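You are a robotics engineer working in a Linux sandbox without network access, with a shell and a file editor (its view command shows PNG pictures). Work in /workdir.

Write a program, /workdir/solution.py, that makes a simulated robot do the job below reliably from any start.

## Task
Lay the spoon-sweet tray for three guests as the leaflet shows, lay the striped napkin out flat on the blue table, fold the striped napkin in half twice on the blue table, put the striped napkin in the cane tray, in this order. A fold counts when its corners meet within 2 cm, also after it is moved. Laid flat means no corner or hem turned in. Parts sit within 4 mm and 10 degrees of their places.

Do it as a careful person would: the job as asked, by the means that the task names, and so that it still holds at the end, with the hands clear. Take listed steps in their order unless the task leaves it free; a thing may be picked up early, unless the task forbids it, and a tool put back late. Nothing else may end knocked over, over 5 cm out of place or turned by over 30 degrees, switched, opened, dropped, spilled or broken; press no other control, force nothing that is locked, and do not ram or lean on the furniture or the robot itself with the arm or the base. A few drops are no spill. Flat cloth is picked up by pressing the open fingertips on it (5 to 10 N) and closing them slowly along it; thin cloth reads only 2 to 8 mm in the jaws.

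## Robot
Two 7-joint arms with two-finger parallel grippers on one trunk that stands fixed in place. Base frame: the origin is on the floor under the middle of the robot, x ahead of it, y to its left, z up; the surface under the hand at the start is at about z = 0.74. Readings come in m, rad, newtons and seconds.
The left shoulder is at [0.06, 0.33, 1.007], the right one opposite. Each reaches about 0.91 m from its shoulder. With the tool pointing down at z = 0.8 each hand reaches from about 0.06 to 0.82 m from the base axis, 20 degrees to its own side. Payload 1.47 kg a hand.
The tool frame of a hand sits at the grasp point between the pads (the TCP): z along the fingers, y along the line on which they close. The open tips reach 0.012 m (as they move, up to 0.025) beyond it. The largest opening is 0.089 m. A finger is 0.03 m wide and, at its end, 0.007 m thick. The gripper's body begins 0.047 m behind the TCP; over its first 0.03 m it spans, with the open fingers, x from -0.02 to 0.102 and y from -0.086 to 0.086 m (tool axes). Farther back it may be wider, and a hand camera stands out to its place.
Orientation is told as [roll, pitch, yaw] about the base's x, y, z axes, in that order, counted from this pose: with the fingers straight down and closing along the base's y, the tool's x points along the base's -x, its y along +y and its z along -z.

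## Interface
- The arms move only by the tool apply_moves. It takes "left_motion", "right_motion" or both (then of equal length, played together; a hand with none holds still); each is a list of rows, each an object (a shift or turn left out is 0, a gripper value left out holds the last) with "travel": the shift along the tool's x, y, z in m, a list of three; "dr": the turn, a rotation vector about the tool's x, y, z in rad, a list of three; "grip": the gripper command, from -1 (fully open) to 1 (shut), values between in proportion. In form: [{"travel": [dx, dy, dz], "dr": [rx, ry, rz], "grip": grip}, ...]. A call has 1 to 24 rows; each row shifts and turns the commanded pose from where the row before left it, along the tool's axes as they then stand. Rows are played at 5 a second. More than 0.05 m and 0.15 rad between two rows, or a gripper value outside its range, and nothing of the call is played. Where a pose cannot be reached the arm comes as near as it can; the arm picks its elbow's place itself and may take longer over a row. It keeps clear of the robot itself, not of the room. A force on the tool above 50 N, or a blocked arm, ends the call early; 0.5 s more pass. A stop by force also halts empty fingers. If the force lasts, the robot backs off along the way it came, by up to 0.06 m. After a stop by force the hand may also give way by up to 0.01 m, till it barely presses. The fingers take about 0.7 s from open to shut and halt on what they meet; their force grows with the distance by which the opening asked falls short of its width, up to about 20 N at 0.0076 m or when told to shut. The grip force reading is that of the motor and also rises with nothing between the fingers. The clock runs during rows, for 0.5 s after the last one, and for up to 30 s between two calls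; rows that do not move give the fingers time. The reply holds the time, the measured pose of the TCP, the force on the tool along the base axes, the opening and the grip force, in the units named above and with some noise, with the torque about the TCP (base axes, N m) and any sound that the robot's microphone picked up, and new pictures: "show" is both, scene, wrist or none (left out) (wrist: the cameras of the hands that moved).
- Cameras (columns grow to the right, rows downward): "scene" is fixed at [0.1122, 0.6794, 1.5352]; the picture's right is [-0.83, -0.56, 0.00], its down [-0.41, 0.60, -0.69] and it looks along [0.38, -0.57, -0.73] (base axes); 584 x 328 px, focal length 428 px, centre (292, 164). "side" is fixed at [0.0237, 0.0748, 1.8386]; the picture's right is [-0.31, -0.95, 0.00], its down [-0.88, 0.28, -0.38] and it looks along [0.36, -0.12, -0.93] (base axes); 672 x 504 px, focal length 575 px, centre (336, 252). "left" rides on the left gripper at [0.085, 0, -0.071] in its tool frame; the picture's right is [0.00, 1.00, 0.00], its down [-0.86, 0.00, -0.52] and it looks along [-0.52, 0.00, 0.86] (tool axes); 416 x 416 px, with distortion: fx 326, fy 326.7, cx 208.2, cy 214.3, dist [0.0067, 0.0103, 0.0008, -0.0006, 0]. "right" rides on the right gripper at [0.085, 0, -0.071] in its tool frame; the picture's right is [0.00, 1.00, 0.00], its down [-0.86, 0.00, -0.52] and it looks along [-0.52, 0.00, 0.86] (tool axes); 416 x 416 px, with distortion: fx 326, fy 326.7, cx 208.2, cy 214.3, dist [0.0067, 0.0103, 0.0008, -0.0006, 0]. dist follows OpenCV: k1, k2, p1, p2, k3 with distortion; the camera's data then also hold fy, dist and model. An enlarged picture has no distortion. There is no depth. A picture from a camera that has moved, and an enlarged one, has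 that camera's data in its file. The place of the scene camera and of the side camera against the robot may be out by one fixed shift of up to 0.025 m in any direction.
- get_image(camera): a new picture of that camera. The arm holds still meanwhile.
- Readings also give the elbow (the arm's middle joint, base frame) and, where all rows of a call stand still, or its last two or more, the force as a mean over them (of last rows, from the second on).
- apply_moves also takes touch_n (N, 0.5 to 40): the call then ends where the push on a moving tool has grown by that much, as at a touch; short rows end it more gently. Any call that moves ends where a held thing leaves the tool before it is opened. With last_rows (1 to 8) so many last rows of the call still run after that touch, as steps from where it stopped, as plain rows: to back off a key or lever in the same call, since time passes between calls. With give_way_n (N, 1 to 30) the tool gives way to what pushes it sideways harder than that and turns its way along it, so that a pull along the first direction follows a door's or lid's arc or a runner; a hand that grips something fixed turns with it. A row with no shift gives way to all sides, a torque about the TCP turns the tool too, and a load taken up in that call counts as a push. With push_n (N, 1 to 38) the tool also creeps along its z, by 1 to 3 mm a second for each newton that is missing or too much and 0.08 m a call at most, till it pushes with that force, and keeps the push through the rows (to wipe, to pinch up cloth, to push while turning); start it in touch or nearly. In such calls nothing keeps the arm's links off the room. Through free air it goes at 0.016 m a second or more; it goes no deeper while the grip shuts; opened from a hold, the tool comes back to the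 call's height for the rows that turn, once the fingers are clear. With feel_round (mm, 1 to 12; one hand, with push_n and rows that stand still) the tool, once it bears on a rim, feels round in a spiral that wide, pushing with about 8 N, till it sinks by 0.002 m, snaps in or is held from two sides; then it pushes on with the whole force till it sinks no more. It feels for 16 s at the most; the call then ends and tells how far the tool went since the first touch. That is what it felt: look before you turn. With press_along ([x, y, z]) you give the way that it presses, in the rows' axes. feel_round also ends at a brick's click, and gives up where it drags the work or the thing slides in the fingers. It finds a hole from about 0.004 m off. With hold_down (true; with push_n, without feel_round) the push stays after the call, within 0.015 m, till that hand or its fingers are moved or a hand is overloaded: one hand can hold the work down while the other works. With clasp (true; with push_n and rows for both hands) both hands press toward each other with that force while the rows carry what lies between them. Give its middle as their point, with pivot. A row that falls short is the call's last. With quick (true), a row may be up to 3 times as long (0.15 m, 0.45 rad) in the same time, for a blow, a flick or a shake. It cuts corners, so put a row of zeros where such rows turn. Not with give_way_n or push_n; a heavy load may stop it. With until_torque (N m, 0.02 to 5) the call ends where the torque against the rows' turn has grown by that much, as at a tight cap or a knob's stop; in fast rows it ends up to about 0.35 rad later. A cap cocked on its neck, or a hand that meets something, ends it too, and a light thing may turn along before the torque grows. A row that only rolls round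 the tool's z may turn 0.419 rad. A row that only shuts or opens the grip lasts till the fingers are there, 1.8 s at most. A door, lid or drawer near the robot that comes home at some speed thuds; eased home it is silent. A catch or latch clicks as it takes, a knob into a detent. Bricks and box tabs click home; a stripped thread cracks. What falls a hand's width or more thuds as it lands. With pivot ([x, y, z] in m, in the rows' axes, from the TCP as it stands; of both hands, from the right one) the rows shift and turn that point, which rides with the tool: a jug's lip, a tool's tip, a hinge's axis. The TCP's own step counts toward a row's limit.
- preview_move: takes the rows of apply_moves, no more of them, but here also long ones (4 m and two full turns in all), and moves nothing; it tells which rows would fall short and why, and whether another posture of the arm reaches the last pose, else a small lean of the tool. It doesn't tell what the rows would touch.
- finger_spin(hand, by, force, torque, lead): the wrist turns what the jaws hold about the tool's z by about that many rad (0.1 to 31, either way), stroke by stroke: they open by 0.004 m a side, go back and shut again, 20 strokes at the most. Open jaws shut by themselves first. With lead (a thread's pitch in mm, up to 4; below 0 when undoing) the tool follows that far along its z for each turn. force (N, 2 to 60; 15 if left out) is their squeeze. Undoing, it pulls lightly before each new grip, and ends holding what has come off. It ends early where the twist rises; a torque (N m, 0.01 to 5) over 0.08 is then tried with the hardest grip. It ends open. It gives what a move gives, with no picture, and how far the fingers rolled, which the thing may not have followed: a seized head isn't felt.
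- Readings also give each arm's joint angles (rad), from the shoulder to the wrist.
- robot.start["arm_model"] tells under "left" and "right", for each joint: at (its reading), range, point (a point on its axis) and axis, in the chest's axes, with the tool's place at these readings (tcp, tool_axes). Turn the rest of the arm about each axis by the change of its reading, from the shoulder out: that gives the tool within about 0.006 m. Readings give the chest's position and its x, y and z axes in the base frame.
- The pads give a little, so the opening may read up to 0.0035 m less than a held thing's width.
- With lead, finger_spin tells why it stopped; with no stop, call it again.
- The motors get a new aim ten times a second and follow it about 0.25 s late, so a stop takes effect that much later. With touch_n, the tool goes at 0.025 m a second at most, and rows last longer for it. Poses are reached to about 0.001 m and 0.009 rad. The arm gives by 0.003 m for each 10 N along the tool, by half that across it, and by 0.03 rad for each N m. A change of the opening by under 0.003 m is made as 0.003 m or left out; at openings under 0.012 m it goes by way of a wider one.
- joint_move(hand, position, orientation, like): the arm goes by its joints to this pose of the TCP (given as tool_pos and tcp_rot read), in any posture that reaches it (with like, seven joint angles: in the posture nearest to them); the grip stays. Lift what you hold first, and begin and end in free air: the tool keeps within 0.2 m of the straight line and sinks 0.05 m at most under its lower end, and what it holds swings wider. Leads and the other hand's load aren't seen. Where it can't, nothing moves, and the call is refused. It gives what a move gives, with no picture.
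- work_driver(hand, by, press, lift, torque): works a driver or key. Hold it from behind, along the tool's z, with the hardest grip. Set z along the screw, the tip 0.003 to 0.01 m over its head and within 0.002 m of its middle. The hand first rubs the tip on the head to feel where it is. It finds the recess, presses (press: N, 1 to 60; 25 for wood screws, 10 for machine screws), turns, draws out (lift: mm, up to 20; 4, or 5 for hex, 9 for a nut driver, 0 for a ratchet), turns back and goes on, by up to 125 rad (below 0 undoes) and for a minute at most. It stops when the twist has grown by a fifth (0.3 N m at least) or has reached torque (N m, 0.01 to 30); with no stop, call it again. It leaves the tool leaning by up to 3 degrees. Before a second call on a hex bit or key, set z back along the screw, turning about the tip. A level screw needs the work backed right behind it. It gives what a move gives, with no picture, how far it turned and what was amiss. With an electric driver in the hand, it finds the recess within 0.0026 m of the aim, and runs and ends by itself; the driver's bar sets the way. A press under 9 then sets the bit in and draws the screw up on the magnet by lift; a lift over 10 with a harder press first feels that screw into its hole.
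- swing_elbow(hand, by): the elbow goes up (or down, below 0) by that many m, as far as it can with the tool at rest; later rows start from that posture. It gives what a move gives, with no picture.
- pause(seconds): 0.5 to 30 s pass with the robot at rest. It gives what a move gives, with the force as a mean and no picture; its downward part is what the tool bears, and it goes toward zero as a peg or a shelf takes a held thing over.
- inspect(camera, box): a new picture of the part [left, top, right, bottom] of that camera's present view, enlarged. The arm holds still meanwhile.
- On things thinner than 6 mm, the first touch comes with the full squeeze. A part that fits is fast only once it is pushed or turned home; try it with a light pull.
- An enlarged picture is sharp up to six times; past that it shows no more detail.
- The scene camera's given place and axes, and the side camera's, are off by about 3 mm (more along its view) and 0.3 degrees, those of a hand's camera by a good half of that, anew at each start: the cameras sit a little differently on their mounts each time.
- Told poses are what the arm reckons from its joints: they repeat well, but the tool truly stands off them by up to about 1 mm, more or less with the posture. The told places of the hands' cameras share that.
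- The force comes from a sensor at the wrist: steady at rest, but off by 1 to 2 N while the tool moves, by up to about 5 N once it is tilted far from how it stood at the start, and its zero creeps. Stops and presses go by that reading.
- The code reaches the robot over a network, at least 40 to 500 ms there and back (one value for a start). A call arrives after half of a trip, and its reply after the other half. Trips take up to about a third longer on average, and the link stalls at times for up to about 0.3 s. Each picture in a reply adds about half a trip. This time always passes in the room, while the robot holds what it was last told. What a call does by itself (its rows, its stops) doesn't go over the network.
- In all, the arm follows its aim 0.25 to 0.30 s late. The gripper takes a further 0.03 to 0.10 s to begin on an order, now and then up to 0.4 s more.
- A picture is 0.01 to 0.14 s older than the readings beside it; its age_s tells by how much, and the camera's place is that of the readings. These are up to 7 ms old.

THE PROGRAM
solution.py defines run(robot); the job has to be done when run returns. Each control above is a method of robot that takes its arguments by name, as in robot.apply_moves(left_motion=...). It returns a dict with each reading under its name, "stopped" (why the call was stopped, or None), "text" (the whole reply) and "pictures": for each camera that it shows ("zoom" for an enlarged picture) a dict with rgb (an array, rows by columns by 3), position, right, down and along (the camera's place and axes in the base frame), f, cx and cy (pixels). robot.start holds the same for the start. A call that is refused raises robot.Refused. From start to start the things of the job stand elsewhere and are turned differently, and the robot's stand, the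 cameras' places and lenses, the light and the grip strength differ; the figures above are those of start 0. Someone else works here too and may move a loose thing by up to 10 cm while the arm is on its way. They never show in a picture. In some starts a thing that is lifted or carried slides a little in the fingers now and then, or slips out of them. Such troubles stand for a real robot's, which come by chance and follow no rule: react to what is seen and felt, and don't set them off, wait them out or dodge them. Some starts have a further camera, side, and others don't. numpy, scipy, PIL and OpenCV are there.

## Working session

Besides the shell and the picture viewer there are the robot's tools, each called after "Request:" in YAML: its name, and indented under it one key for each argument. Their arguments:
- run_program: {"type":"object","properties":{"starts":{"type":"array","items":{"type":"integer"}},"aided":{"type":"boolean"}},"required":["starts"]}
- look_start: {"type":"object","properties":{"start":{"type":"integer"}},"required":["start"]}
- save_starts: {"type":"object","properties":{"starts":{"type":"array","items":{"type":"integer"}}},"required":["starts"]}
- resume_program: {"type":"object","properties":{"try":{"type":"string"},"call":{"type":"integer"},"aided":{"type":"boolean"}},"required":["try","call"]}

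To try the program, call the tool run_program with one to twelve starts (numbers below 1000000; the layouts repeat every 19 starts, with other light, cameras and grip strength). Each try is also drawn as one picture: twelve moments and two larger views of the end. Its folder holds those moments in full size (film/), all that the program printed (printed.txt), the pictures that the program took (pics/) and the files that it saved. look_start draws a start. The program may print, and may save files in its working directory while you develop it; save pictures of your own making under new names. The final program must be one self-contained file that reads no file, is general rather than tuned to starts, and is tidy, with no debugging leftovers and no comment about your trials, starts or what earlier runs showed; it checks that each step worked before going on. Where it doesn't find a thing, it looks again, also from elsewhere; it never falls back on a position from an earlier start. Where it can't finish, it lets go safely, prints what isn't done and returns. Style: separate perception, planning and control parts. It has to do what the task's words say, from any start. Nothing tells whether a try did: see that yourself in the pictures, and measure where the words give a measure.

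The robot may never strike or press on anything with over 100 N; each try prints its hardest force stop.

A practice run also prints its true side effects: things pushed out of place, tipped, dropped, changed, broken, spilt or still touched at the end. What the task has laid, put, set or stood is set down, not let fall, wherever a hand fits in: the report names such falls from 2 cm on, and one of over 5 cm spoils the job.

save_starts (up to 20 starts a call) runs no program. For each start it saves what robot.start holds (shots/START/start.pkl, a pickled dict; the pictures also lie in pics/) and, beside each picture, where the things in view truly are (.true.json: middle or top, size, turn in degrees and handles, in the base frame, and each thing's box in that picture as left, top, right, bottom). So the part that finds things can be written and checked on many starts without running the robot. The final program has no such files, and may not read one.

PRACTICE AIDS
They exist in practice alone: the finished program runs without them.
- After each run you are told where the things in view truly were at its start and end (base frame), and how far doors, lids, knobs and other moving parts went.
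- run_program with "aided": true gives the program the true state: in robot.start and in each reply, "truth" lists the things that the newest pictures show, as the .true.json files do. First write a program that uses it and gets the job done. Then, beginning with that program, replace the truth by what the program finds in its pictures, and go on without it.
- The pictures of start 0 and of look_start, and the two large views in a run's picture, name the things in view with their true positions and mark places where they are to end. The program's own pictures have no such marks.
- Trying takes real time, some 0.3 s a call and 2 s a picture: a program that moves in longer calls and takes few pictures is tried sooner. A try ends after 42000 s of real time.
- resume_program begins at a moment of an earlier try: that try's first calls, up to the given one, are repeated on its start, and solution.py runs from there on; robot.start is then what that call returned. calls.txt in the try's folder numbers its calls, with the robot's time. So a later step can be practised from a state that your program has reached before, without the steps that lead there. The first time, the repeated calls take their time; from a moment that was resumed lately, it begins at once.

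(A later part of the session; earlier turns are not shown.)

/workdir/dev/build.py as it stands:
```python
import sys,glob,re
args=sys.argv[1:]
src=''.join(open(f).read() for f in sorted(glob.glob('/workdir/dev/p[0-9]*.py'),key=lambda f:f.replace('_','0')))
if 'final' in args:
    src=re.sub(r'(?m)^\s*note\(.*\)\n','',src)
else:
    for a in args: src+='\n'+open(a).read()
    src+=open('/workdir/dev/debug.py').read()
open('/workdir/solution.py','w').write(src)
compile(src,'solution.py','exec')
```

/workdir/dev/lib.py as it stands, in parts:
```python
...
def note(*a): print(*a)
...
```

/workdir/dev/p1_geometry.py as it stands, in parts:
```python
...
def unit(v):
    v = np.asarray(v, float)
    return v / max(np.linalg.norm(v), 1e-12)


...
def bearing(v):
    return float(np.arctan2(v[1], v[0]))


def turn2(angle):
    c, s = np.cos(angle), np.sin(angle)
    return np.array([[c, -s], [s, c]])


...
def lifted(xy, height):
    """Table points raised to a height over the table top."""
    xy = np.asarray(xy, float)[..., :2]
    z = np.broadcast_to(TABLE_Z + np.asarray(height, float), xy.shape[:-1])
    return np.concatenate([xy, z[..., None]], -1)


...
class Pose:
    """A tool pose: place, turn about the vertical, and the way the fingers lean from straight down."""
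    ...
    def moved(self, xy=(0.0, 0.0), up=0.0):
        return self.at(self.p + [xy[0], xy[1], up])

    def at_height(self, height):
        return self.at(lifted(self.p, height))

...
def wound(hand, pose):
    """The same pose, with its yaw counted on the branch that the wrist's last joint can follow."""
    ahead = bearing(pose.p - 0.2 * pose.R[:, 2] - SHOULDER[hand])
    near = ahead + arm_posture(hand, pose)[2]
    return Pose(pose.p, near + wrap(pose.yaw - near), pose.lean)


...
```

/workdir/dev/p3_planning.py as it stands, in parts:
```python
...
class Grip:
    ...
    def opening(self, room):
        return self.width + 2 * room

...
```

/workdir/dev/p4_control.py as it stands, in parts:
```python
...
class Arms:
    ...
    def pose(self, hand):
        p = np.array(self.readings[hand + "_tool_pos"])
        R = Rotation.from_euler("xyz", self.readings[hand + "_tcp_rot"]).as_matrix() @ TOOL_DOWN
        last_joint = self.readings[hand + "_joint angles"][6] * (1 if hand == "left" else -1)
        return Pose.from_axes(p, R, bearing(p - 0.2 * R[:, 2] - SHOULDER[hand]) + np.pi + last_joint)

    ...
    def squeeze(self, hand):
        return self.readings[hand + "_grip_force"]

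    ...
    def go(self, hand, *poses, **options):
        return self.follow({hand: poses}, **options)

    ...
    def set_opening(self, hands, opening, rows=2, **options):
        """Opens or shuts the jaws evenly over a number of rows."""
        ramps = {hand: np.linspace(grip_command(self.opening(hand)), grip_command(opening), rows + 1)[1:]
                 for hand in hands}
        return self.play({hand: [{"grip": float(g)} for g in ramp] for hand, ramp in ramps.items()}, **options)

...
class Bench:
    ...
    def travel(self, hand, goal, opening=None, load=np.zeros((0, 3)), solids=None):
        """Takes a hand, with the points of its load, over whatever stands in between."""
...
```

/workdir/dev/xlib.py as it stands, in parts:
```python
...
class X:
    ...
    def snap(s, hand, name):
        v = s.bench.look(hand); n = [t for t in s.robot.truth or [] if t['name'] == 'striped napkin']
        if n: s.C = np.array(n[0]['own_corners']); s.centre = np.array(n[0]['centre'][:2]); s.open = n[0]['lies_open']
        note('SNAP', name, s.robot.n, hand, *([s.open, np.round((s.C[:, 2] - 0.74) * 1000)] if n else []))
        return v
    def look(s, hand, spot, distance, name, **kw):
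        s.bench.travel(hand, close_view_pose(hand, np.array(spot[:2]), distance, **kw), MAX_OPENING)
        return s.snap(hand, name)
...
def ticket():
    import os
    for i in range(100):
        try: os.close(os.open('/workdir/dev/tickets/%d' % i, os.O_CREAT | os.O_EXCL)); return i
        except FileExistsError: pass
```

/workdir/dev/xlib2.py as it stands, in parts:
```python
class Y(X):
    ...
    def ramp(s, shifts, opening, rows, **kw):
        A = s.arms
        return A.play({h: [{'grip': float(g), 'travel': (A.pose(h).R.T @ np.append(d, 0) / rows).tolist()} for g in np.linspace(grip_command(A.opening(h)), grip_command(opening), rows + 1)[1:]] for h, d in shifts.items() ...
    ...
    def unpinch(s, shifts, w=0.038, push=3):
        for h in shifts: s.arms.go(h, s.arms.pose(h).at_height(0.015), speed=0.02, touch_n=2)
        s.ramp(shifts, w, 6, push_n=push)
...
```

```bash
cd /workdir && cat dev/p4_control.py dev/p5_tray.py dev/p9_run.py dev/debug.py dev/snaps.py dev/lib.py dev/sum.sh
```

```text
# ======================================================================================
# Control
# ======================================================================================

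ROW_TIME = 0.2
ROWS_PER_CALL = 24
ROW_TURN = 0.14


def grip_command(opening):
    return float(np.clip(1 - 2 * opening / MAX_OPENING, -1, 1))


class Arms:
    """Moves the hands along straight stretches and keeps the newest readings."""

    def __init__(self, robot):
        self.robot = robot
        self.readings = robot.start

    def pose(self, hand):
        p = np.array(self.readings[hand + "_tool_pos"])
        R = Rotation.from_euler("xyz", self.readings[hand + "_tcp_rot"]).as_matrix() @ TOOL_DOWN
        last_joint = self.readings[hand + "_joint angles"][6] * (1 if hand == "left" else -1)
        return Pose.from_axes(p, R, bearing(p - 0.2 * R[:, 2] - SHOULDER[hand]) + np.pi + last_joint)

    def opening(self, hand):
        return self.readings[hand + "_width"]

    def squeeze(self, hand):
        return self.readings[hand + "_grip_force"]

    def force(self, hand):
        return np.array(self.readings[hand + "_ft_force"])

    def play(self, rows, **options):
        """Plays rows and tells how the call ended: done, touch, lost, short or blocked."""
        self.readings = self.robot.apply_moves(**{hand + "_motion": r for hand, r in rows.items()}, **options)
        stopped = self.readings["stopped"]
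        if stopped:
            return "touch" if "as was asked" in stopped else "lost" if "held" in stopped else "blocked"
        return "short" if "out of reach" in self.readings["text"] else "done"

    def rows(self, ways, speed, opening=None):
        """Rows of equal number that take each hand through its poses."""
        tracks = {hand: [self.pose(hand)] for hand in ways}
        for goals in zip(*ways.values()):
            goals = {hand: wound(hand, goal) for hand, goal in zip(ways, goals)}
            steps = 1
            for hand, b in goals.items():
                a = tracks[hand][-1]
                steps = max(steps, dist(a.p, b.p) / (speed * ROW_TIME),
                            (abs(b.yaw - a.yaw) + dist(a.lean, b.lean)) / ROW_TURN)
            steps = int(np.ceil(steps))
            for hand, b in goals.items():
                a = tracks[hand][-1]
                tracks[hand] += [a.mix(b, (i + 1) / steps) for i in range(steps)]
        grip = {} if opening is None else {"grip": grip_command(opening)}
        return {hand: [dict(grip, travel=(a.R.T @ (b.p - a.p)).tolist(),
                            dr=Rotation.from_matrix(a.R.T @ b.R).as_rotvec().tolist())
                       for a, b in zip(track, track[1:])] for hand, track in tracks.items()}

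    def follow(self, ways, speed=0.22, opening=None, **options):
        rows = self.rows(ways, speed, opening)
        count = len(next(iter(rows.values())))
        for first in range(0, count, ROWS_PER_CALL):
            outcome = self.play({hand: r[first:first + ROWS_PER_CALL] for hand, r in rows.items()}, **options)
            if outcome != "done":
                return outcome
        return "done"

    def go(self, hand, *poses, **options):
        return self.follow({hand: poses}, **options)

    def settle(self, hand, pose, point=(0.0, 0.0, 0.0), tolerance=0.0004):
        """Takes out what the joints' friction leaves of a move, judged at a point that rides with the tool."""
        for _ in range(4):
            now = self.pose(hand)
            off = pose.p + pose.R @ point - now.p - now.R @ point
            if np.linalg.norm(off * [1, 1, 0.3]) < tolerance:
                break
            self.go(hand, now.at(now.p + off))

    def set_opening(self, hands, opening, rows=2, **options):
        """Opens or shuts the jaws evenly over a number of rows."""
        ramps = {hand: np.linspace(grip_command(self.opening(hand)), grip_command(opening), rows + 1)[1:]
                 for hand in hands}
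        return self.play({hand: [{"grip": float(g)} for g in ramp] for hand, ramp in ramps.items()}, **options)

    def rest(self, seconds=0.5):
        self.readings = self.robot.pause(seconds=seconds)

    def raise_elbow(self, hand):
        """Swings the elbow back over the line from shoulder to hand if it has drifted aside."""
        pose = self.pose(hand)
        ahead = unit((pose.p - 0.247 * pose.R[:, 2] - SHOULDER[hand])[:2])
        elbow = np.array(self.readings[hand + "_elbow"]) - SHOULDER[hand]
        if abs(ahead[0] * elbow[1] - ahead[1] * elbow[0]) > 0.06:
            try:
                self.readings = self.robot.swing_elbow(hand=hand, by=0.15)
            except self.robot.Refused:
                pass

    def picture(self, hand):
        return self.robot.get_image(camera=hand)["pictures"][hand]


class Setback(Exception):
    """An attempt that failed in a way that another one may mend."""


def persist(complaint, step, *arguments, attempts=6):
    """Repeats a step after each setback, and gives up with the complaint in the end."""
    for _ in range(attempts):
        try:
            return step(*arguments)
        except Setback as setback:
            note('SETBACK', setback)
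            reason = setback
    raise Trouble(f"{complaint}: {reason}")


class Bench:
    """The arms, their cameras and the scene: looking, and getting about."""

    def __init__(self, robot):
        self.arms, self.scene = Arms(robot), Scene()
        self.mounts = {hand: np.zeros(6) for hand in HANDS}
        self.calibrated = set()

    def look(self, hand):
        return View(self.arms.picture(hand), hand, self.arms.pose(hand), self.arms.opening(hand), self.mounts[hand])

    def travel(self, hand, goal, opening=None, load=np.zeros((0, 3)), solids=None):
        """Takes a hand, with the points of its load, over whatever stands in between."""
        start = self.arms.pose(hand)
        body = np.vstack([hand_points(self.arms.opening(hand) if opening is None else opening), load])
        route = plan_route(hand, start, goal, body, self.scene.solids() if solids is None else solids)
        if opening is not None and route[0].height > start.height + 0.005:
            self.arms.go(hand, route[0])
        outcome = self.arms.go(hand, *route, opening=opening)
        if outcome == "short":
            self.arms.raise_elbow(hand)
            outcome = self.arms.go(hand, *route[-2:])
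        return outcome

    def park(self, hand):
        if dist(self.arms.pose(hand).p, PARKED[hand].p) > 0.02:
            self.travel(hand, PARKED[hand])

    def take_turn(self, hand):
        """Clears the table for one hand."""
        self.park(HANDS[hand == "left"])

    def survey(self):
        """Looks the whole table over with both hands, from other places again while something is missing."""
        arms, views = self.arms, []
        arms.follow({hand: [arms.pose(hand).at_height(0.36)] for hand in HANDS})
        arms.follow({hand: [survey_pose(hand, SURVEY_SPOTS[hand][0], 0.1)] for hand in HANDS}, opening=MAX_OPENING)
        for shift, slant in ((0.0, 0.1), (0.06, -0.1)):
            for hand in HANDS:
                arms.raise_elbow(hand)
                for spot in SURVEY_SPOTS[hand]:
                    arms.go(hand, survey_pose(hand, np.add(spot, shift), slant))
                    views.append(self.look(hand))
                arms.go(hand, PARKED[hand])
            if self.scene.survey(views[-10:]):
                break
        note('survey', [(t.kind.name, t.xy, round(t.yaw, 2), round(getattr(t, 'match', 0), 2)) for t in self.scene.standing()])
        return views

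    def calibrate(self, hand):
        """Finds how a hand's camera truly sits, from views of the tray with the tool turned on the spot."""
        if hand in self.calibrated:
            return
        views = []
        for pose in calibration_poses(hand, self.scene.tray, self.scene.solids()):
            self.travel(hand, pose, MAX_OPENING)
            view, before = self.look(hand), self.scene.tray.xy
            if self.scene.refresh(view, self.scene.tray):
                views = (views if dist(before, self.scene.tray.xy) < 0.009 else []) + [view.without(self.scene.upright())]
        if len(views) >= 3:
            tray = fit(views, self.scene.tray, (0.008, 0.004, 0.002, 0.002), mount=self.mounts[hand])
            self.scene.tray.xy, self.scene.tray.yaw = tray.xy, tray.yaw
            self.calibrated.add(hand)
            note('mount', hand, self.mounts[hand] * 1000, tray.score)



HOVER = 0.095
PROBES = [np.array(step) * (0.0016, 0.002) for step in sorted(
    itertools.product(range(-4, 5), range(-2, 3)), key=lambda step: np.hypot(step[0], 1.7 * step[1]))][:23]


@dataclass
class Hold:
    """A part in the jaws: where its foot and its outline are in the tool's frame."""
    part: Thing
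    plan: Transfer
    grasp: Pose
    foot: np.ndarray
    outline: np.ndarray


class TrayLayer:
    """Sets the jar, the glasses, the dishes and the forks into the serving tray."""

    def __init__(self, bench):
        self.bench, self.arms, self.scene = bench, bench.arms, bench.scene

    def lay(self):
        for kind in (JAR, GLASS, DISH):
            for place in POCKETS[kind.name]:
                persist(f"a {kind.name} is not in its pocket", self.seat_part, kind, place)
        for slot in self.fork_order():
            persist("a fork is not in the rack", self.stand_fork, slot)

    def fork_order(self):
        """The rack's slots, beginning farthest from the camera, so that no fork hides the next slot."""
        scene = self.scene
        plan = plan_transfer(scene.block_fork(SLOTS[1]), scene.rack_fork(SLOTS[1]), scene.solids())
        return sorted(SLOTS, key=lambda slot: -scene.rack_fork(slot).xy @ heading(plan.place.yaw))

    def seat_part(self, kind, place):
        scene = self.scene
        parts = [part for part in scene.loose if part.kind is kind]
        if not parts:
            self.bench.survey()
            raise Setback("it is not to be seen")
        part = min(parts, key=lambda part: (part.lift == 0, dist(part.xy, scene.tray.xy)))
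        hold = self.pick(part, lambda: part, lambda: scene.seat(kind, place))
        scene.loose.remove(part)
        self.put(hold, lambda: scene.seat(kind, place))
        found = scene.seat(kind, place)
        seen = scene.refresh(self.bench.look(hold.plan.hand), found)
        note('SEATED', kind.name, (found.xy - scene.seat(kind, place).xy) * 1000, seen)
        if seen and dist(found.xy, scene.seat(kind, place).xy) > 0.004:
            scene.loose.append(found)
            raise Setback("it does not sit in it")
        scene.seated.append((kind, place))

    def stand_fork(self, slot):
        scene = self.scene
        if not scene.forks_in_block:
            raise Trouble("a fork is not in the rack: none is left in the block")
        source = min(scene.forks_in_block, key=lambda slot: (slot == SLOTS[1], scene.block_fork(slot).xy[0]))
        hold = self.pick(scene.block, lambda: scene.block_fork(source), lambda: scene.rack_fork(slot))
        scene.forks_in_block.remove(source)
        self.put(hold, lambda: scene.rack_fork(slot))
        scene.forks_in_rack.append(slot)
        view = self.bench.look(hold.plan.hand)

    def hover_over(self, mark, part, goal):
        """Plans a part's transfer and brings the open hand over it, again if a close look shows things moved."""
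        bench, scene = self.bench, self.scene
        grip = GRIPS[part().kind.name]
        for _ in range(4):
            plan = plan_transfer(part(), goal(), scene.solids())
            note('PLAN', part().kind.name, plan)
            planned = [thing.xy for thing in scene.standing()]
            bench.take_turn(plan.hand)
            bench.calibrate(plan.hand)
            bench.travel(plan.hand, plan.pick.moved(up=HOVER), grip.opening(grip.room_before))
            view = bench.look(plan.hand)
            if not scene.refresh(view, mark):
                bench.survey()
                raise Setback("it is not where it was")
            for thing in scene.loose:
                if thing is not mark and dist(thing.xy, mark.xy) < 0.15 and view.sees(thing.corners()) > 0.8:
                    scene.refresh(view, thing)
            if max(dist(xy, thing.xy) for xy, thing in zip(planned, scene.standing())) < 0.012:
                return plan
        raise Setback("it is never found where it was last seen")

    def pick(self, mark, part, goal):
        """Grips a part, whose place follows from the `mark`; `part` and `goal` tell where they are now."""
        arms, plan = self.arms, self.hover_over(mark, part, goal)
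        part, hand = part(), plan.hand
        grip = GRIPS[part.kind.name]
        yaw = plan.pick.yaw + (wrap(part.yaw - plan.pick.yaw, np.pi) if part.kind is FORK else 0)
        grasp = grasp_pose(part, yaw, plan.tilt)
        above = grasp.moved(up=part.kind.height - grip.tips_at + 0.006)
        arms.go(hand, above)
        arms.settle(hand, above, tolerance=0.001)
        if arms.go(hand, grasp, touch_n=8) != "done":
            arms.go(hand, grasp.moved(up=HOVER))
            raise Setback("the fingers met something")
        arms.settle(hand, grasp)
        arms.set_opening([hand], max(grip.width - 0.009, 0), rows=5)
        if not grip.holds(arms.opening(hand)):
            self.let_go(hand, grip.opening(grip.room_before))
            raise Setback("the jaws missed it")
        grasp = arms.pose(hand)
        return Hold(part, plan, grasp, (lifted(part.xy, part.lift) - grasp.p) @ grasp.R * [1, 0, 1],
                    (part.corners() - grasp.p) @ grasp.R)

    def let_go(self, hand, opening):
        arms = self.arms
        arms.set_opening([hand], opening, rows=4)
        arms.go(hand, arms.pose(hand).moved(up=0.04), speed=0.08)
        arms.go(hand, arms.pose(hand).moved(up=HOVER - 0.04))

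    def in_hand(self, hold):
        """The held part as it stands now."""
        pose = self.arms.pose(hold.plan.hand)
        foot = pose.p + pose.R @ hold.foot
        return Thing(hold.part.kind, foot[:2], pose.yaw, foot[2] - TABLE_Z)

    def check_hold(self, hold):
        hand = hold.plan.hand
        if not GRIPS[hold.part.kind.name].holds(self.arms.opening(hand)):
            self.bench.survey()
            raise Setback("it slipped from the fingers")

    def held_over(self, hold, goal, height, offset=(0.0, 0.0)):
        """The pose that holds a part's foot at a height over its goal, offset along the tool's level axes."""
        yaw = hold.plan.place.yaw + (wrap(goal.yaw - hold.plan.place.yaw, np.pi) if goal.kind is FORK else 0)
        pose = Pose([0, 0, 0], yaw, heading(yaw) * hold.plan.tilt)
        return pose.at(lifted(goal.xy + turn2(yaw) @ offset, height) - pose.R @ hold.foot)

    def aim(self, hold, goal, rim):
        """Holds a part over its goal as a close look shows it; looks from higher up if the tray is not there."""
        bench, scene, hand = self.bench, self.scene, hold.plan.hand
        for rise in (0.13, 0.2, None):
            bench.travel(hand, self.held_over(hold, goal(), rim + 0.06), load=hold.outline)
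            self.check_hold(hold)
            landmark = scene.rack() if goal().kind is FORK else Thing(POCKET[goal().kind.name], goal().xy)
            if scene.align_tray(bench.look(hand), landmark, self.in_hand(hold)) or not rise:
                return
            bench.travel(hand, self.held_over(hold, goal(), rim + rise), load=hold.outline)
            scene.refresh(bench.look(hand), scene.tray, [self.in_hand(hold)])

    def probe(self, hold, start, lowest):
        """Lowers a part from a pose until it touches. Gives its foot's height then, or None without a touch."""
        arms, hand = self.arms, hold.plan.hand
        touched = arms.go(hand, start, touch_n=5) != "done"
        if not touched:
            arms.settle(hand, start, hold.foot)
            down = lowest - self.in_hand(hold).lift
            touched = arms.go(hand, arms.pose(hand).moved(up=down), speed=0.007, touch_n=3) != "done"
        self.check_hold(hold)
        return self.in_hand(hold).lift if touched else None

    def put(self, hold, goal):
        """Carries a part to its goal and lowers it, at places round about while it meets the rim.
        A part may have slid in the jaws, so a step between two touches tells the floor as well as its height does."""
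        arms, hand, grip = self.arms, hold.plan.hand, GRIPS[hold.part.kind.name]
        rim, floor = RACK_TOP if hold.part.kind is FORK else CORK_TOP, goal().lift
        arms.go(hand, arms.pose(hand).moved(up=0.045), speed=0.08)
        self.check_hold(hold)
        offsets, touches, clear = list(PROBES), [], rim + 0.012
        for count in range(len(PROBES)):
            if not touches or count % 6 == 3:
                self.aim(hold, goal, rim)
            offset = offsets.pop(0)
            depth = self.probe(hold, self.held_over(hold, goal(), clear, offset), floor - 0.005)
            note('DOWN', hold.part.kind.name, count, offset * 1000, depth or 0.0)
            if depth is None or depth > rim + 0.018:
                arms.go(hand, arms.pose(hand).moved(up=0.03), speed=0.05)
                offsets, touches = list(PROBES), []
                continue
            if depth < rim - 0.005 or any((rim - floor) / 2 < other - depth < rim - floor + 0.003 for other, _ in touches):
                return self.let_go(hand, grip.opening(grip.room_after))
            lower = [spot for other, spot in touches if depth - other > (rim - floor) / 2]
            offsets = lower[:1] + offsets
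            touches = [(depth, offset)] + ([] if lower else touches)
            clear = depth + 0.004 + (rim - floor) * (depth < floor + 0.018)
            arms.go(hand, arms.pose(hand).moved(up=clear - depth), speed=0.05)
        self.put_back(hold)
        raise Setback("it does not go in")

    def put_back(self, hold):
        """Sets a part down where it was taken from."""
        part, hand, grip = hold.part, hold.plan.hand, GRIPS[hold.part.kind.name]
        self.bench.travel(hand, hold.grasp.moved(up=0.05), load=hold.outline)
        self.probe(hold, hold.grasp.moved(up=0.035), part.lift - 0.005)
        self.let_go(hand, grip.opening(grip.room_after))
        if part.kind is FORK:
            self.scene.forks_in_block.insert(0, min(SLOTS, key=lambda slot: dist(self.scene.block.outward(slot), part.xy)))
        else:
            self.scene.loose.append(part)


def run(robot):
    bench = Bench(robot)
    try:
        bench.survey()
        TrayLayer(bench).lay()
        for hand in HANDS:
            bench.park(hand)
    except Trouble as trouble:
        print("Not done:", trouble)

# ---- debug wrapper (not in the final program)
import pickle as _pk, time as _time, builtins as _bi, traceback as _tb
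_log = open('log.txt', 'w'); _T0 = _time.time()
def note(*a):
    with np.printoptions(precision=4, suppress=True, linewidth=200):
        _bi.print(*[round(x, 4) if isinstance(x, float) else x for x in a], file=_log); _log.flush()
Pose.__repr__ = lambda s: 'P(%.4f %.4f h%.4f y%.2f l%.2f,%.2f)' % (s.p[0], s.p[1], s.p[2]-TABLE_Z, s.yaw, *s.lean)
class Spy:
    def __init__(s, robot):
        s._r = robot; s.start = robot.start; s.Refused = robot.Refused; s.n = 0; s.last = robot.start; s.truth = robot.start.get('truth'); s.tag = ''
    def __getattr__(s, name):
        f = getattr(s._r, name)
        def call(**kw):
            rep = f(**kw); s.n += 1
            import sys
            fr = sys._getframe(1); chain = []
            while fr and len(chain) < 9: chain.append(fr.f_code.co_name); fr = fr.f_back
            chain = [c for c in chain if c not in ('play', 'follow', 'go', 'picture', 'run', '_run', '<module>', '_run_code', '_run_module_as_main','<listcomp>','<genexpr>')][:3]
            if 'time_s' in rep:
                s.last = rep; A = Arms(s); A.readings = rep
                hs = [h for h in HANDS if h + '_motion' in kw or kw.get('hand') == h] or (list(HANDS) if name == 'pause' else [])
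                ex = [l[:30]+'..'+l[-80:] if 'reach' in l else l[:75] for l in rep['text'].split('\n') if not l.startswith(('time_s','left_','right_','chest','left joints','right joints','stops so'))]
                ex = ['touch' if 'force on the tool changed' in e else e for e in ex]
                note('  #%d t%.0f/%.0f %s' % (s.n, rep['time_s'], _time.time()-_T0, '<'.join(chain)), *['%s %r F%s w%.4f g%.0f' % (h[0].upper(), A.pose(h), str(rep[h+'_ft_force']).replace(' ',''), rep[h+'_width'], rep[h+'_grip_force']) for h in hs], *ex)
            for k, p in rep.get('pictures', {}).items():
                s.truth = rep.get('truth')
                _pk.dump(dict(p, truth=rep.get('truth'), camera=kw.get('camera'), box=kw.get('box'), readings={a: b for a, b in s.last.items() if a.startswith(('left_', 'right_', 'time'))}, chain=chain), open('c%03d.pkl' % s.n, 'wb'))
                nap = [t for t in rep.get('truth') or [] if t['name'] == 'striped napkin']
                note('  #%d pic %s %s' % (s.n, kw.get('camera'), '<'.join(chain)), *([str(nap[0]['own_corners']).replace(' ',''), nap[0]['lies_open']] if nap and s.tag == 'cloth' else []))
            return rep
        return call
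_refresh = Scene.refresh
def _spy_refresh(self, view, thing, held=()):
    masked = view.without([o for o in (*self.upright(), *held) if o is not thing]); before = (thing.xy, thing.yaw)
    r = _refresh(self, view, thing, held)
    n = _SPY[0].n; _pk.dump(dict(n=n, kind=thing.kind.name, before=before, after=(thing.xy, thing.yaw), lift=thing.lift, clear=np.packbits(masked.clear), eye=view.eye, axes=view.axes, ok=r), open('f%03d_%s.pk' % (n, thing.kind.name[-4:]), 'wb'))
    return r
Scene.refresh = _spy_refresh
_align = Scene.align_tray
def _spy_align(self, view, landmark, held):
    masked = view.without([*self.upright(), held]); b = self.tray.xy; r = _align(self, view, landmark, held); n = _SPY[0].n
    _pk.dump(dict(n=n, kind=landmark.kind.name, radius=landmark.kind.radius, before=(landmark.xy, landmark.yaw), after=(landmark.xy + self.tray.xy - b, landmark.yaw), lift=0, clear=np.packbits(masked.clear), eye=view.eye, axes=view.axes, ok=r), open('f%03d_align.pk' % n, 'wb'))
    return r
Scene.align_tray = _spy_align
_SPY = []
_run = run
def run(robot):
    try:
        _SPY.append(Spy(robot)); return _run(_SPY[0])
    except Exception:
        note(_tb.format_exc()); raise
# snaps.py cols size run:name[,name] ...   name may end in ! for the raw picture; top views otherwise
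import sys,re; sys.path.insert(0,'/workdir/dev')
from lib import *
from n3 import draw
cols,size=int(sys.argv[1]),int(sys.argv[2]); T=[]
for a in sys.argv[3:]:
    pat,names=a.split(':')
    for d in sorted(glob.glob(f'/workdir/runs/{pat}'),key=lambda s:int(s.split('start')[-1].split('_')[0])):
        S=[l.split()[1:3] for l in open(d+'/log.txt') if l.startswith('SNAP')]
        for name in names.split(','):
            for nm,n in [s for s in S if re.fullmatch(name.rstrip('!'),s[0])] if not name.rstrip('!').isdigit() else [('',name.rstrip('!'))]:
                v=load(f'{d}/c{int(n):03d}.pkl'); t=[t for t in v.truth or [] if t['name']=='striped napkin']; lab=d.split('start')[-1]+' '+nm+' #'+n
                if name.endswith('!'):
                    o=cv2.resize(v.picture['rgb'],(size,size),interpolation=cv2.INTER_AREA); cv2.putText(o,lab,(3,13),0,0.42,(255,255,0),1)
                    for i,p in enumerate(t[0]['own_corners'] if t else []): cv2.circle(o,tuple((v.project(p)*size/416).astype(int).tolist()),3,(0,255,0),1)
                else:
                    ax=v.axes[:,2]; c=v.eye[:2]+ax[:2]*(TABLE_Z-v.eye[2])/ax[2]; r=min(0.2,0.62*(v.eye[2]-TABLE_Z))
                    if t and r==0.2: c=t[0]['centre'][:2]
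                    o=draw(v,Grid.around(c,r,r/200),[],t[0] if t else None,lab,size)
                T.append(o)
montage(T,min(cols,len(T)))
import glob,pickle,sys,os
_src=''.join(open(f).read() for f in sorted(glob.glob('/workdir/dev/p[0-9]*.py'),key=lambda f:f.replace('_','0')))
def note(*a): print(*a)
exec(compile(_src,'src','exec'))
np.set_printoptions(precision=4,suppress=True,linewidth=200)
def load(f,mount=np.zeros(6)):
    p=pickle.load(open(f,'rb')); h=p['camera']
    class R: start=p['readings']
    A=Arms(R); v=View(p,h,A.pose(h),A.opening(h),mount); v.file=f; v.truth=p['truth']; return v
def views(d,mount=np.zeros(6)): return [load(f,mount) for f in sorted(glob.glob(f'/workdir/runs/{d}/c*.pkl'))]
def known(V,name):
    o={}
    for v in V:
        for t in v.truth or []:
            if t['name']==name and 'centre' in t: o[tuple(t['centre'])]=t
    return list(o.values())
def montage(T,cols,out='/workdir/v/a.png'):
    T=list(T)
    while len(T)%cols: T.append(T[0]*0)
    cv2.imwrite(out,np.vstack([np.hstack(T[i:i+cols]) for i in range(0,len(T),cols)])[...,::-1])
def plane(v,o,a,b,ha,hb,res,step=0.01,grid=0.3):
    S,T=np.meshgrid(np.arange(-ha,ha,res),np.arange(hb,-hb,-res))
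    uv=v.project(np.array(o)+S[...,None]*np.array(a)+T[...,None]*np.array(b)).astype(np.float32)
    im=cv2.remap(v.picture['rgb'],uv,None,cv2.INTER_CUBIC); ov=im.copy()
    for k in range(-40,41):
        u=int(round((k*step+ha)/res)); w=int(round((hb-k*step)/res)); col=(255,0,0) if k==0 else (255,255,0) if k%5==0 else (255,255,255)
        cv2.line(ov,(u,0),(u,5000),col,1); cv2.line(ov,(0,w),(5000,w),col,1)
    return cv2.addWeighted(im,1-grid,ov,grid,0)
def overlay(v,things,scale=1.0,label=''):
    im=v.picture['rgb'].copy(); im[v.clear==0]=(im[v.clear==0]*0.6+(0,0,60)).astype(np.uint8); im=cv2.resize(im,None,fx=scale,fy=scale,interpolation=cv2.INTER_CUBIC if scale>=1 else cv2.INTER_AREA)
    for t in things:
        (pts,nrm,h,rays),n=sight_edges(v,t,0.002); r=misfit(v,(pts,nrm,h,rays),t)
        for e in t.kind.edges:
            P=t.outward(e.points); N=e.normals@turn2(t.yaw).T; H=t.lift+e.height
            for u in v.project(lifted(P,H)): cv2.circle(im,tuple(((u+0.5)*scale).astype(int).tolist()),1,(255,0,0),-1)
        for u,a in zip(v.project(lifted(t.outward(pts),h+t.lift)),r): cv2.circle(im,tuple(((u+0.5)*scale).astype(int).tolist()),1,(0,255,0) if abs(a)<1.5 else (255,255,0),-1)
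    cv2.putText(im,v.file.split('/')[-1][:-4]+' '+label,(4,14),0,0.45,(255,255,0),1)
    return im
def refreshes(d,pat='*'):
    out=[]
    for f in sorted(glob.glob(f'/workdir/runs/{d}/f[0-9]*_{pat}.pk')):
        r=pickle.load(open(f,'rb')); v=load(f'/workdir/runs/{d}/c{r["n"]:03d}.pkl'); v.eye,v.axes=r['eye'],r['axes']
        m=copy.copy(v); m.clear=np.unpackbits(r['clear'])[:416*416].reshape(416,416); r['v'],r['m']=v,m; r['chain']=v.picture['chain']; out.append(r)
    return out
KINDS={k.name:k for k in (TRAY,JAR,GLASS,DISH,BLOCK,BASKET)}
for d in "$@"; do echo "== $d"; grep -h "DOWN\|SETBACK" $d/log.txt | sed 's/\[[^]]*\]//' | awk '/^DOWN/{printf "%s%.1f ", ($3==0?" "substr($2,1,1)":":""), $4*1000; next} {sub("SETBACK ",""); printf "[%s] ", $0}' | cut -c1-700; echo; done
```

```bash
cd /workdir && export OMP_NUM_THREADS=1 && python3 dev/snaps.py 6 260 '021_*:drag,pass1,pass2' && cp v/a.png v/b.png && python3 dev/snaps.py 4 380 '021_start3:hangf1!,downf1!,fold1,hangf2!,downf2!,fold2,pinT!,end'
```

```text
(no output)
```

View /workdir/v/b.png

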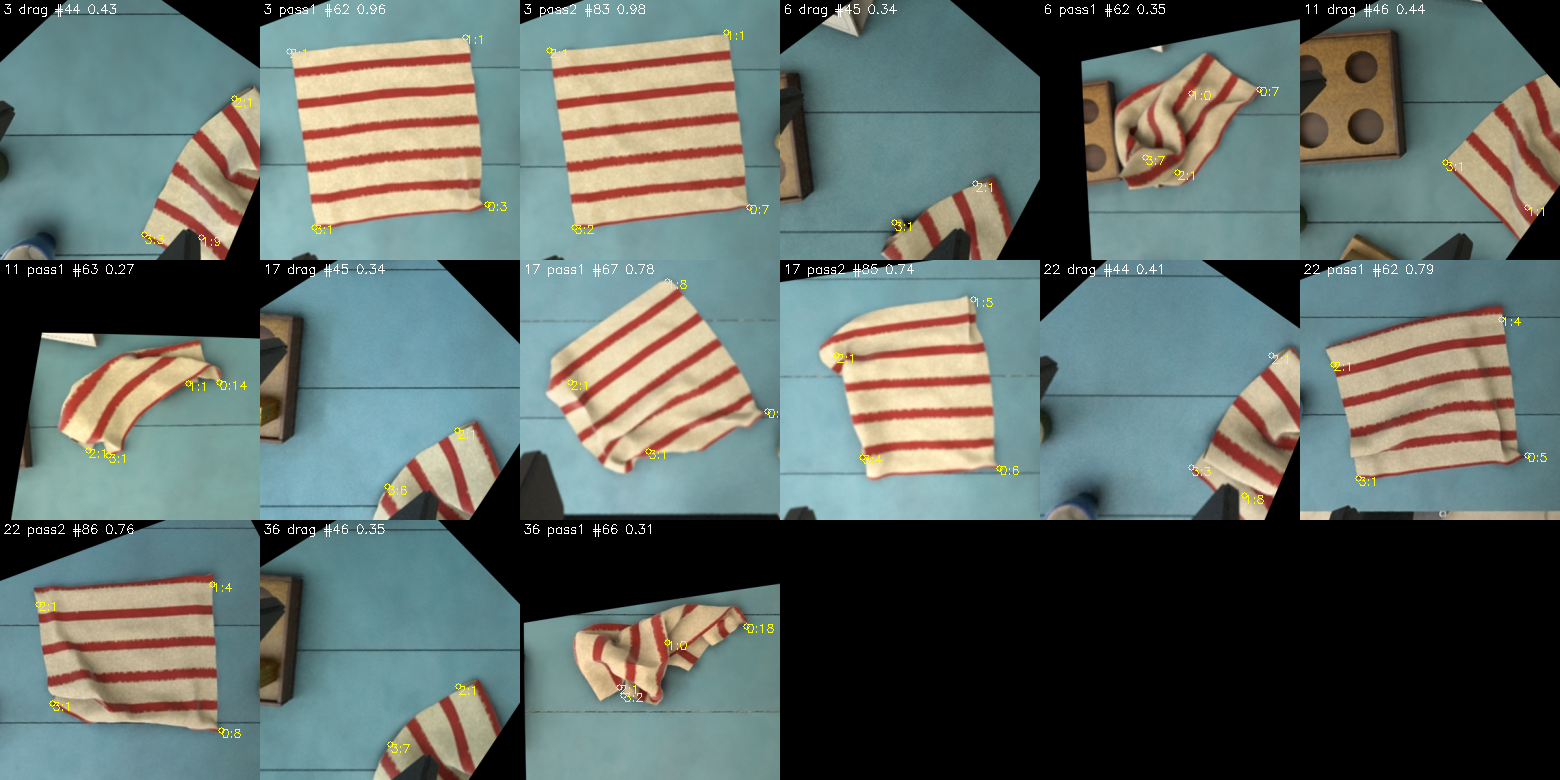

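View /workdir/v/a.png

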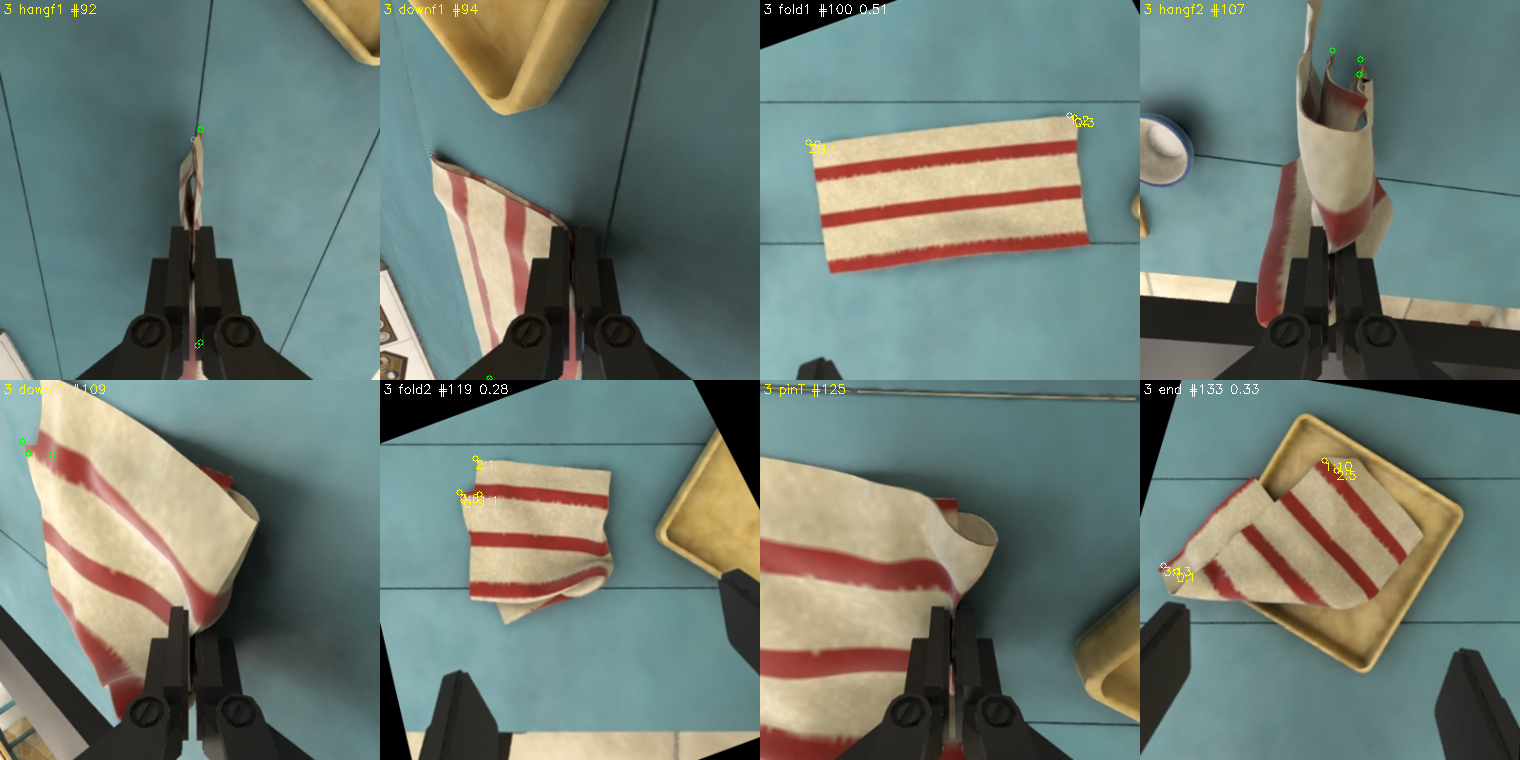

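```bash
cd /workdir
cat > dev/xd.py <<'E'

# (mode, opening, push, rows, inset/outside, tilt)
TESTS = [[('along', 0.06, 8, 8, 0.01, 0), ('along', 0.075, 8, 12, 0.012, 0), ('along', 0.044, 18, 8, 0.01, 0)],
         [('along', 0.06, 3, 20, 0.012, 0), ('along', 0.05, 8, 8, 0.0, 0), ('along', 0.06, 18, 20, 0.02, 0)],
         [('plow', 0.06, 8, 10, 0.006, 0.0), ('plow', 0.06, 8, 10, 0.006, 0.08), ('plow', 0.04, 8, 10, 0.006, 0.15)],
         [('plowc', 0.06, 8, 10, 0.006, 0.05), ('plow', 0.05, 6, 10, 0.006, 0.4), ('plow', 0.075, 8, 12, 0.006, 0.05)]]
def run(robot):
    x = Y(robot); B, A, S = x.bench, x.arms, x.scene; V = ticket(); note('VARIANT', V)
    x.snap('right', 'start'); C = x.C[:, :2]; L, R = (C[2] + C[3]) / 2, (C[0] + C[1]) / 2; uu = unit(L - R); ff = turn2(-np.pi / 2) @ uu
    for s, (mode, w, push, rows, inset, tilt) in zip((0.0, -0.075, 0.075), TESTS[V]):
        H = (L + R) / 2 + s * uu
        if mode == 'along': P = wound('right', Pose(lifted(H - inset * ff, 0.025), bearing(ff) + np.pi)); shift = np.zeros(2)
        else:
            P = wound('right', Pose(lifted(H + (inset - w / 2 + 0.025 * tilt) * ff, 0.025), bearing(uu) + np.pi, -ff * tilt)); shift = -ff * w / 2 * (mode == 'plow')
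        B.travel('right', P.at_height(0.07), w); A.go('right', P.at_height(0.036 + w * tilt / 2), speed=0.12); A.go('right', P.at_height(0.005), speed=0.02, touch_n=2)
        x.ramp({'right': shift}, 0.0, rows, push_n=push)
        for k in range(3):
            if A.squeeze('right') < 10: A.set_opening(['right'], 0.0, rows=3, push_n=push)
        w0 = A.opening('right'); A.go('right', A.pose('right').moved(up=0.025), speed=0.08); note('TEST', mode, w, push, rows, inset, tilt, 'width', w0, A.opening('right'))
        x.snap('right', 'up')
        x.unpinch({'right': -shift}, w, push=push / 2); A.go('right', A.pose('right').moved(up=0.08))
    x.look('right', (L + R) / 2 - 0.06 * ff, 0.4, 'end')
E
rm -f dev/tickets/*; python3 dev/build.py dev/xlib.py dev/xlib2.py dev/xd.py; grep -n "SNAP fold1" runs/021_start3/log.txt; sed -n '99,102p' runs/021_start3/calls.txt | cut -c1-150
```

```text
121:SNAP fold1 100 right 0.51 [3. 2. 1. 1.]
99 213.4 s apply_moves
100 213.5 s get_image
101 216.4 s apply_moves
102 217.6 s apply_moves
```

Request:
resume_program:
  try: "021_start3"
  call: 100
  aided: true

```text
start 3: the program ran to its end; ended at 265 s after 30 calls; force stops 0; side effects: none; picture: runs/022_start3/film.png
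truly, at the start (base frame, m): serving tray middle [0.547, 0.307, 0.761], turned 179.0 degrees; guest glass middle [0.61, 0.615, 0.778], turned 96.0 degrees; sweet dish middle [0.35, 0.436, 0.756], turned -75.0 degrees; sweet fork middle [0.354, 0.165, 0.8], turned -87.0 degrees; guest glass middle [0.472, 0.483, 0.778], turned -132.0 degrees; sweet dish middle [0.442, 0.066, 0.756], turned 164.0 degrees; sweet fork middle [0.355, 0.141, 0.8], turned -87.0 degrees; guest glass middle [0.466, 0.592, 0.778], turned 16.0 degrees; sweet dish middle [0.344, 0.267, 0.756], turned 86.0 degrees; sweet fork middle [0.362, 0.117, 0.8], turned -87.0 degrees; fig sweet jar middle [0.541, 0.13, 0.774], turned 20.0 degrees; striped napkin middle [0.555, -0.143, 0.757], its own corners [[0.453, -0.093, 0.741], [0.492, -0.126, 0.74], [0.652, -0.169, 0.741], [0.611, -0.056, 0.744]], 31% lying open; blue table top [0.655, 0.05, 0.74], turned 90.0 degrees; cane tray top [0.518, -0.403, 0.745], turned 58.0 degrees; fork block middle [0.358, 0.141, 0.757], turned -87.0 degrees
truly, at the end (base frame, m): serving tray middle [0.547, 0.307, 0.761], turned 179.0 degrees; guest glass middle [0.61, 0.615, 0.778], turned 96.0 degrees; sweet dish middle [0.35, 0.436, 0.756], turned -75.0 degrees; sweet fork middle [0.354, 0.165, 0.8], turned -87.0 degrees; guest glass middle [0.472, 0.483, 0.778], turned -132.0 degrees; sweet dish middle [0.442, 0.066, 0.756], turned 164.0 degrees; sweet fork middle [0.355, 0.141, 0.8], turned -87.0 degrees; guest glass middle [0.466, 0.592, 0.778], turned 16.0 degrees; sweet dish middle [0.344, 0.267, 0.756], turned 86.0 degrees; sweet fork middle [0.362, 0.117, 0.8], turned -87.0 degrees; fig sweet jar middle [0.541, 0.13, 0.774], turned 20.0 degrees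; striped napkin middle [0.502, -0.185, 0.744], its own corners [[0.569, -0.314, 0.742], [0.573, -0.301, 0.741], [0.568, -0.062, 0.741], [0.566, -0.061, 0.741]], 47% lying open; blue table top [0.655, 0.05, 0.74], turned 90.0 degrees; cane tray top [0.495, -0.489, 0.745], turned 58.0 degrees; cane tray middle [0.495, -0.489, 0.751], turned -122.0 degrees; fork block middle [0.358, 0.141, 0.757], turned -87.0 degrees
```

Request:
resume_program:
  try: "021_start3"
  call: 100
  aided: true

```text
start 3: the program ran to its end; ended at 317 s after 33 calls; force stops 0; side effects: none; picture: runs/023_start3/film.png
truly, at the start (base frame, m): serving tray middle [0.547, 0.307, 0.761], turned 179.0 degrees; guest glass middle [0.61, 0.615, 0.778], turned 96.0 degrees; sweet dish middle [0.35, 0.436, 0.756], turned -75.0 degrees; sweet fork middle [0.354, 0.165, 0.8], turned -87.0 degrees; guest glass middle [0.472, 0.483, 0.778], turned -132.0 degrees; sweet dish middle [0.442, 0.066, 0.756], turned 164.0 degrees; sweet fork middle [0.355, 0.141, 0.8], turned -87.0 degrees; guest glass middle [0.466, 0.592, 0.778], turned 16.0 degrees; sweet dish middle [0.344, 0.267, 0.756], turned 86.0 degrees; sweet fork middle [0.362, 0.117, 0.8], turned -87.0 degrees; fig sweet jar middle [0.541, 0.13, 0.774], turned 20.0 degrees; striped napkin middle [0.555, -0.143, 0.757], its own corners [[0.453, -0.093, 0.741], [0.492, -0.126, 0.74], [0.652, -0.169, 0.741], [0.611, -0.056, 0.744]], 31% lying open; blue table top [0.655, 0.05, 0.74], turned 90.0 degrees; cane tray top [0.518, -0.403, 0.745], turned 58.0 degrees; fork block middle [0.358, 0.141, 0.757], turned -87.0 degrees
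truly, at the end (base frame, m): serving tray middle [0.547, 0.307, 0.761], turned 179.0 degrees; guest glass middle [0.61, 0.615, 0.778], turned 96.0 degrees; sweet dish middle [0.35, 0.436, 0.756], turned -75.0 degrees; sweet fork middle [0.354, 0.165, 0.8], turned -87.0 degrees; guest glass middle [0.472, 0.483, 0.778], turned -132.0 degrees; sweet dish middle [0.442, 0.066, 0.756], turned 164.0 degrees; sweet fork middle [0.355, 0.141, 0.8], turned -87.0 degrees; guest glass middle [0.466, 0.592, 0.778], turned 16.0 degrees; sweet dish middle [0.344, 0.267, 0.756], turned 86.0 degrees; sweet fork middle [0.362, 0.117, 0.8], turned -87.0 degrees; fig sweet jar middle [0.541, 0.13, 0.774], turned 20.0 degrees; striped napkin middle [0.498, -0.172, 0.744], its own corners [[0.579, -0.288, 0.741], [0.58, -0.273, 0.741], [0.565, -0.059, 0.741], [0.551, -0.047, 0.741]], 47% lying open; blue table top [0.655, 0.05, 0.74], turned 90.0 degrees; cane tray top [0.495, -0.489, 0.745], turned 58.0 degrees; cane tray middle [0.495, -0.489, 0.751], turned -122.0 degrees; fork block middle [0.358, 0.141, 0.757], turned -87.0 degrees
```

Request:
resume_program:
  try: "021_start3"
  call: 100
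  aided: true

```text
start 3: the program ran to its end; ended at 297 s after 34 calls; force stops 0; side effects: none; picture: runs/024_start3/film.png
truly, at the start (base frame, m): serving tray middle [0.547, 0.307, 0.761], turned 179.0 degrees; guest glass middle [0.61, 0.615, 0.778], turned 96.0 degrees; sweet dish middle [0.35, 0.436, 0.756], turned -75.0 degrees; sweet fork middle [0.354, 0.165, 0.8], turned -87.0 degrees; guest glass middle [0.472, 0.483, 0.778], turned -132.0 degrees; sweet dish middle [0.442, 0.066, 0.756], turned 164.0 degrees; sweet fork middle [0.355, 0.141, 0.8], turned -87.0 degrees; guest glass middle [0.466, 0.592, 0.778], turned 16.0 degrees; sweet dish middle [0.344, 0.267, 0.756], turned 86.0 degrees; sweet fork middle [0.362, 0.117, 0.8], turned -87.0 degrees; fig sweet jar middle [0.541, 0.13, 0.774], turned 20.0 degrees; striped napkin middle [0.555, -0.143, 0.757], its own corners [[0.453, -0.093, 0.741], [0.492, -0.126, 0.74], [0.652, -0.169, 0.741], [0.611, -0.056, 0.744]], 31% lying open; blue table top [0.655, 0.05, 0.74], turned 90.0 degrees; cane tray top [0.518, -0.403, 0.745], turned 58.0 degrees; fork block middle [0.358, 0.141, 0.757], turned -87.0 degrees
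truly, at the end (base frame, m): serving tray middle [0.547, 0.307, 0.761], turned 179.0 degrees; guest glass middle [0.61, 0.615, 0.778], turned 96.0 degrees; sweet dish middle [0.35, 0.436, 0.756], turned -75.0 degrees; sweet fork middle [0.354, 0.165, 0.8], turned -87.0 degrees; guest glass middle [0.472, 0.483, 0.778], turned -132.0 degrees; sweet dish middle [0.442, 0.066, 0.756], turned 164.0 degrees; sweet fork middle [0.355, 0.141, 0.8], turned -87.0 degrees; guest glass middle [0.466, 0.592, 0.778], turned 16.0 degrees; sweet dish middle [0.344, 0.267, 0.756], turned 86.0 degrees; sweet fork middle [0.362, 0.117, 0.8], turned -87.0 degrees; fig sweet jar middle [0.541, 0.13, 0.774], turned 20.0 degrees; striped napkin middle [0.473, -0.173, 0.744], its own corners [[0.535, -0.285, 0.741], [0.544, -0.282, 0.741], [0.53, -0.04, 0.741], [0.529, -0.056, 0.741]], 45% lying open; blue table top [0.655, 0.05, 0.74], turned 90.0 degrees; cane tray top [0.495, -0.489, 0.745], turned 58.0 degrees; cane tray middle [0.495, -0.489, 0.751], turned -122.0 degrees; fork block middle [0.358, 0.141, 0.757], turned -87.0 degrees
```

Request:
resume_program:
  try: "021_start3"
  call: 100
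  aided: true

```text
start 3: the program ran to its end; ended at 268 s after 32 calls; force stops 0; side effects: none; picture: runs/025_start3/film.png
truly, at the start (base frame, m): serving tray middle [0.547, 0.307, 0.761], turned 179.0 degrees; guest glass middle [0.61, 0.615, 0.778], turned 96.0 degrees; sweet dish middle [0.35, 0.436, 0.756], turned -75.0 degrees; sweet fork middle [0.354, 0.165, 0.8], turned -87.0 degrees; guest glass middle [0.472, 0.483, 0.778], turned -132.0 degrees; sweet dish middle [0.442, 0.066, 0.756], turned 164.0 degrees; sweet fork middle [0.355, 0.141, 0.8], turned -87.0 degrees; guest glass middle [0.466, 0.592, 0.778], turned 16.0 degrees; sweet dish middle [0.344, 0.267, 0.756], turned 86.0 degrees; sweet fork middle [0.362, 0.117, 0.8], turned -87.0 degrees; fig sweet jar middle [0.541, 0.13, 0.774], turned 20.0 degrees; striped napkin middle [0.555, -0.143, 0.757], its own corners [[0.453, -0.093, 0.741], [0.492, -0.126, 0.74], [0.652, -0.169, 0.741], [0.611, -0.056, 0.744]], 31% lying open; blue table top [0.655, 0.05, 0.74], turned 90.0 degrees; cane tray top [0.518, -0.403, 0.745], turned 58.0 degrees; fork block middle [0.358, 0.141, 0.757], turned -87.0 degrees
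truly, at the end (base frame, m): serving tray middle [0.547, 0.307, 0.761], turned 179.0 degrees; guest glass middle [0.61, 0.615, 0.778], turned 96.0 degrees; sweet dish middle [0.35, 0.436, 0.756], turned -75.0 degrees; sweet fork middle [0.354, 0.165, 0.8], turned -87.0 degrees; guest glass middle [0.472, 0.483, 0.778], turned -132.0 degrees; sweet dish middle [0.442, 0.066, 0.756], turned 164.0 degrees; sweet fork middle [0.355, 0.141, 0.8], turned -87.0 degrees; guest glass middle [0.466, 0.592, 0.778], turned 16.0 degrees; sweet dish middle [0.344, 0.267, 0.756], turned 86.0 degrees; sweet fork middle [0.362, 0.117, 0.8], turned -87.0 degrees; fig sweet jar middle [0.541, 0.13, 0.774], turned 20.0 degrees; striped napkin middle [0.493, -0.176, 0.743], its own corners [[0.614, -0.265, 0.741], [0.604, -0.244, 0.741], [0.499, -0.032, 0.742], [0.49, -0.032, 0.741]], 49% lying open; blue table top [0.655, 0.05, 0.74], turned 90.0 degrees; cane tray top [0.495, -0.489, 0.745], turned 58.0 degrees; cane tray middle [0.495, -0.489, 0.751], turned -122.0 degrees; fork block middle [0.358, 0.141, 0.757], turned -87.0 degrees
```

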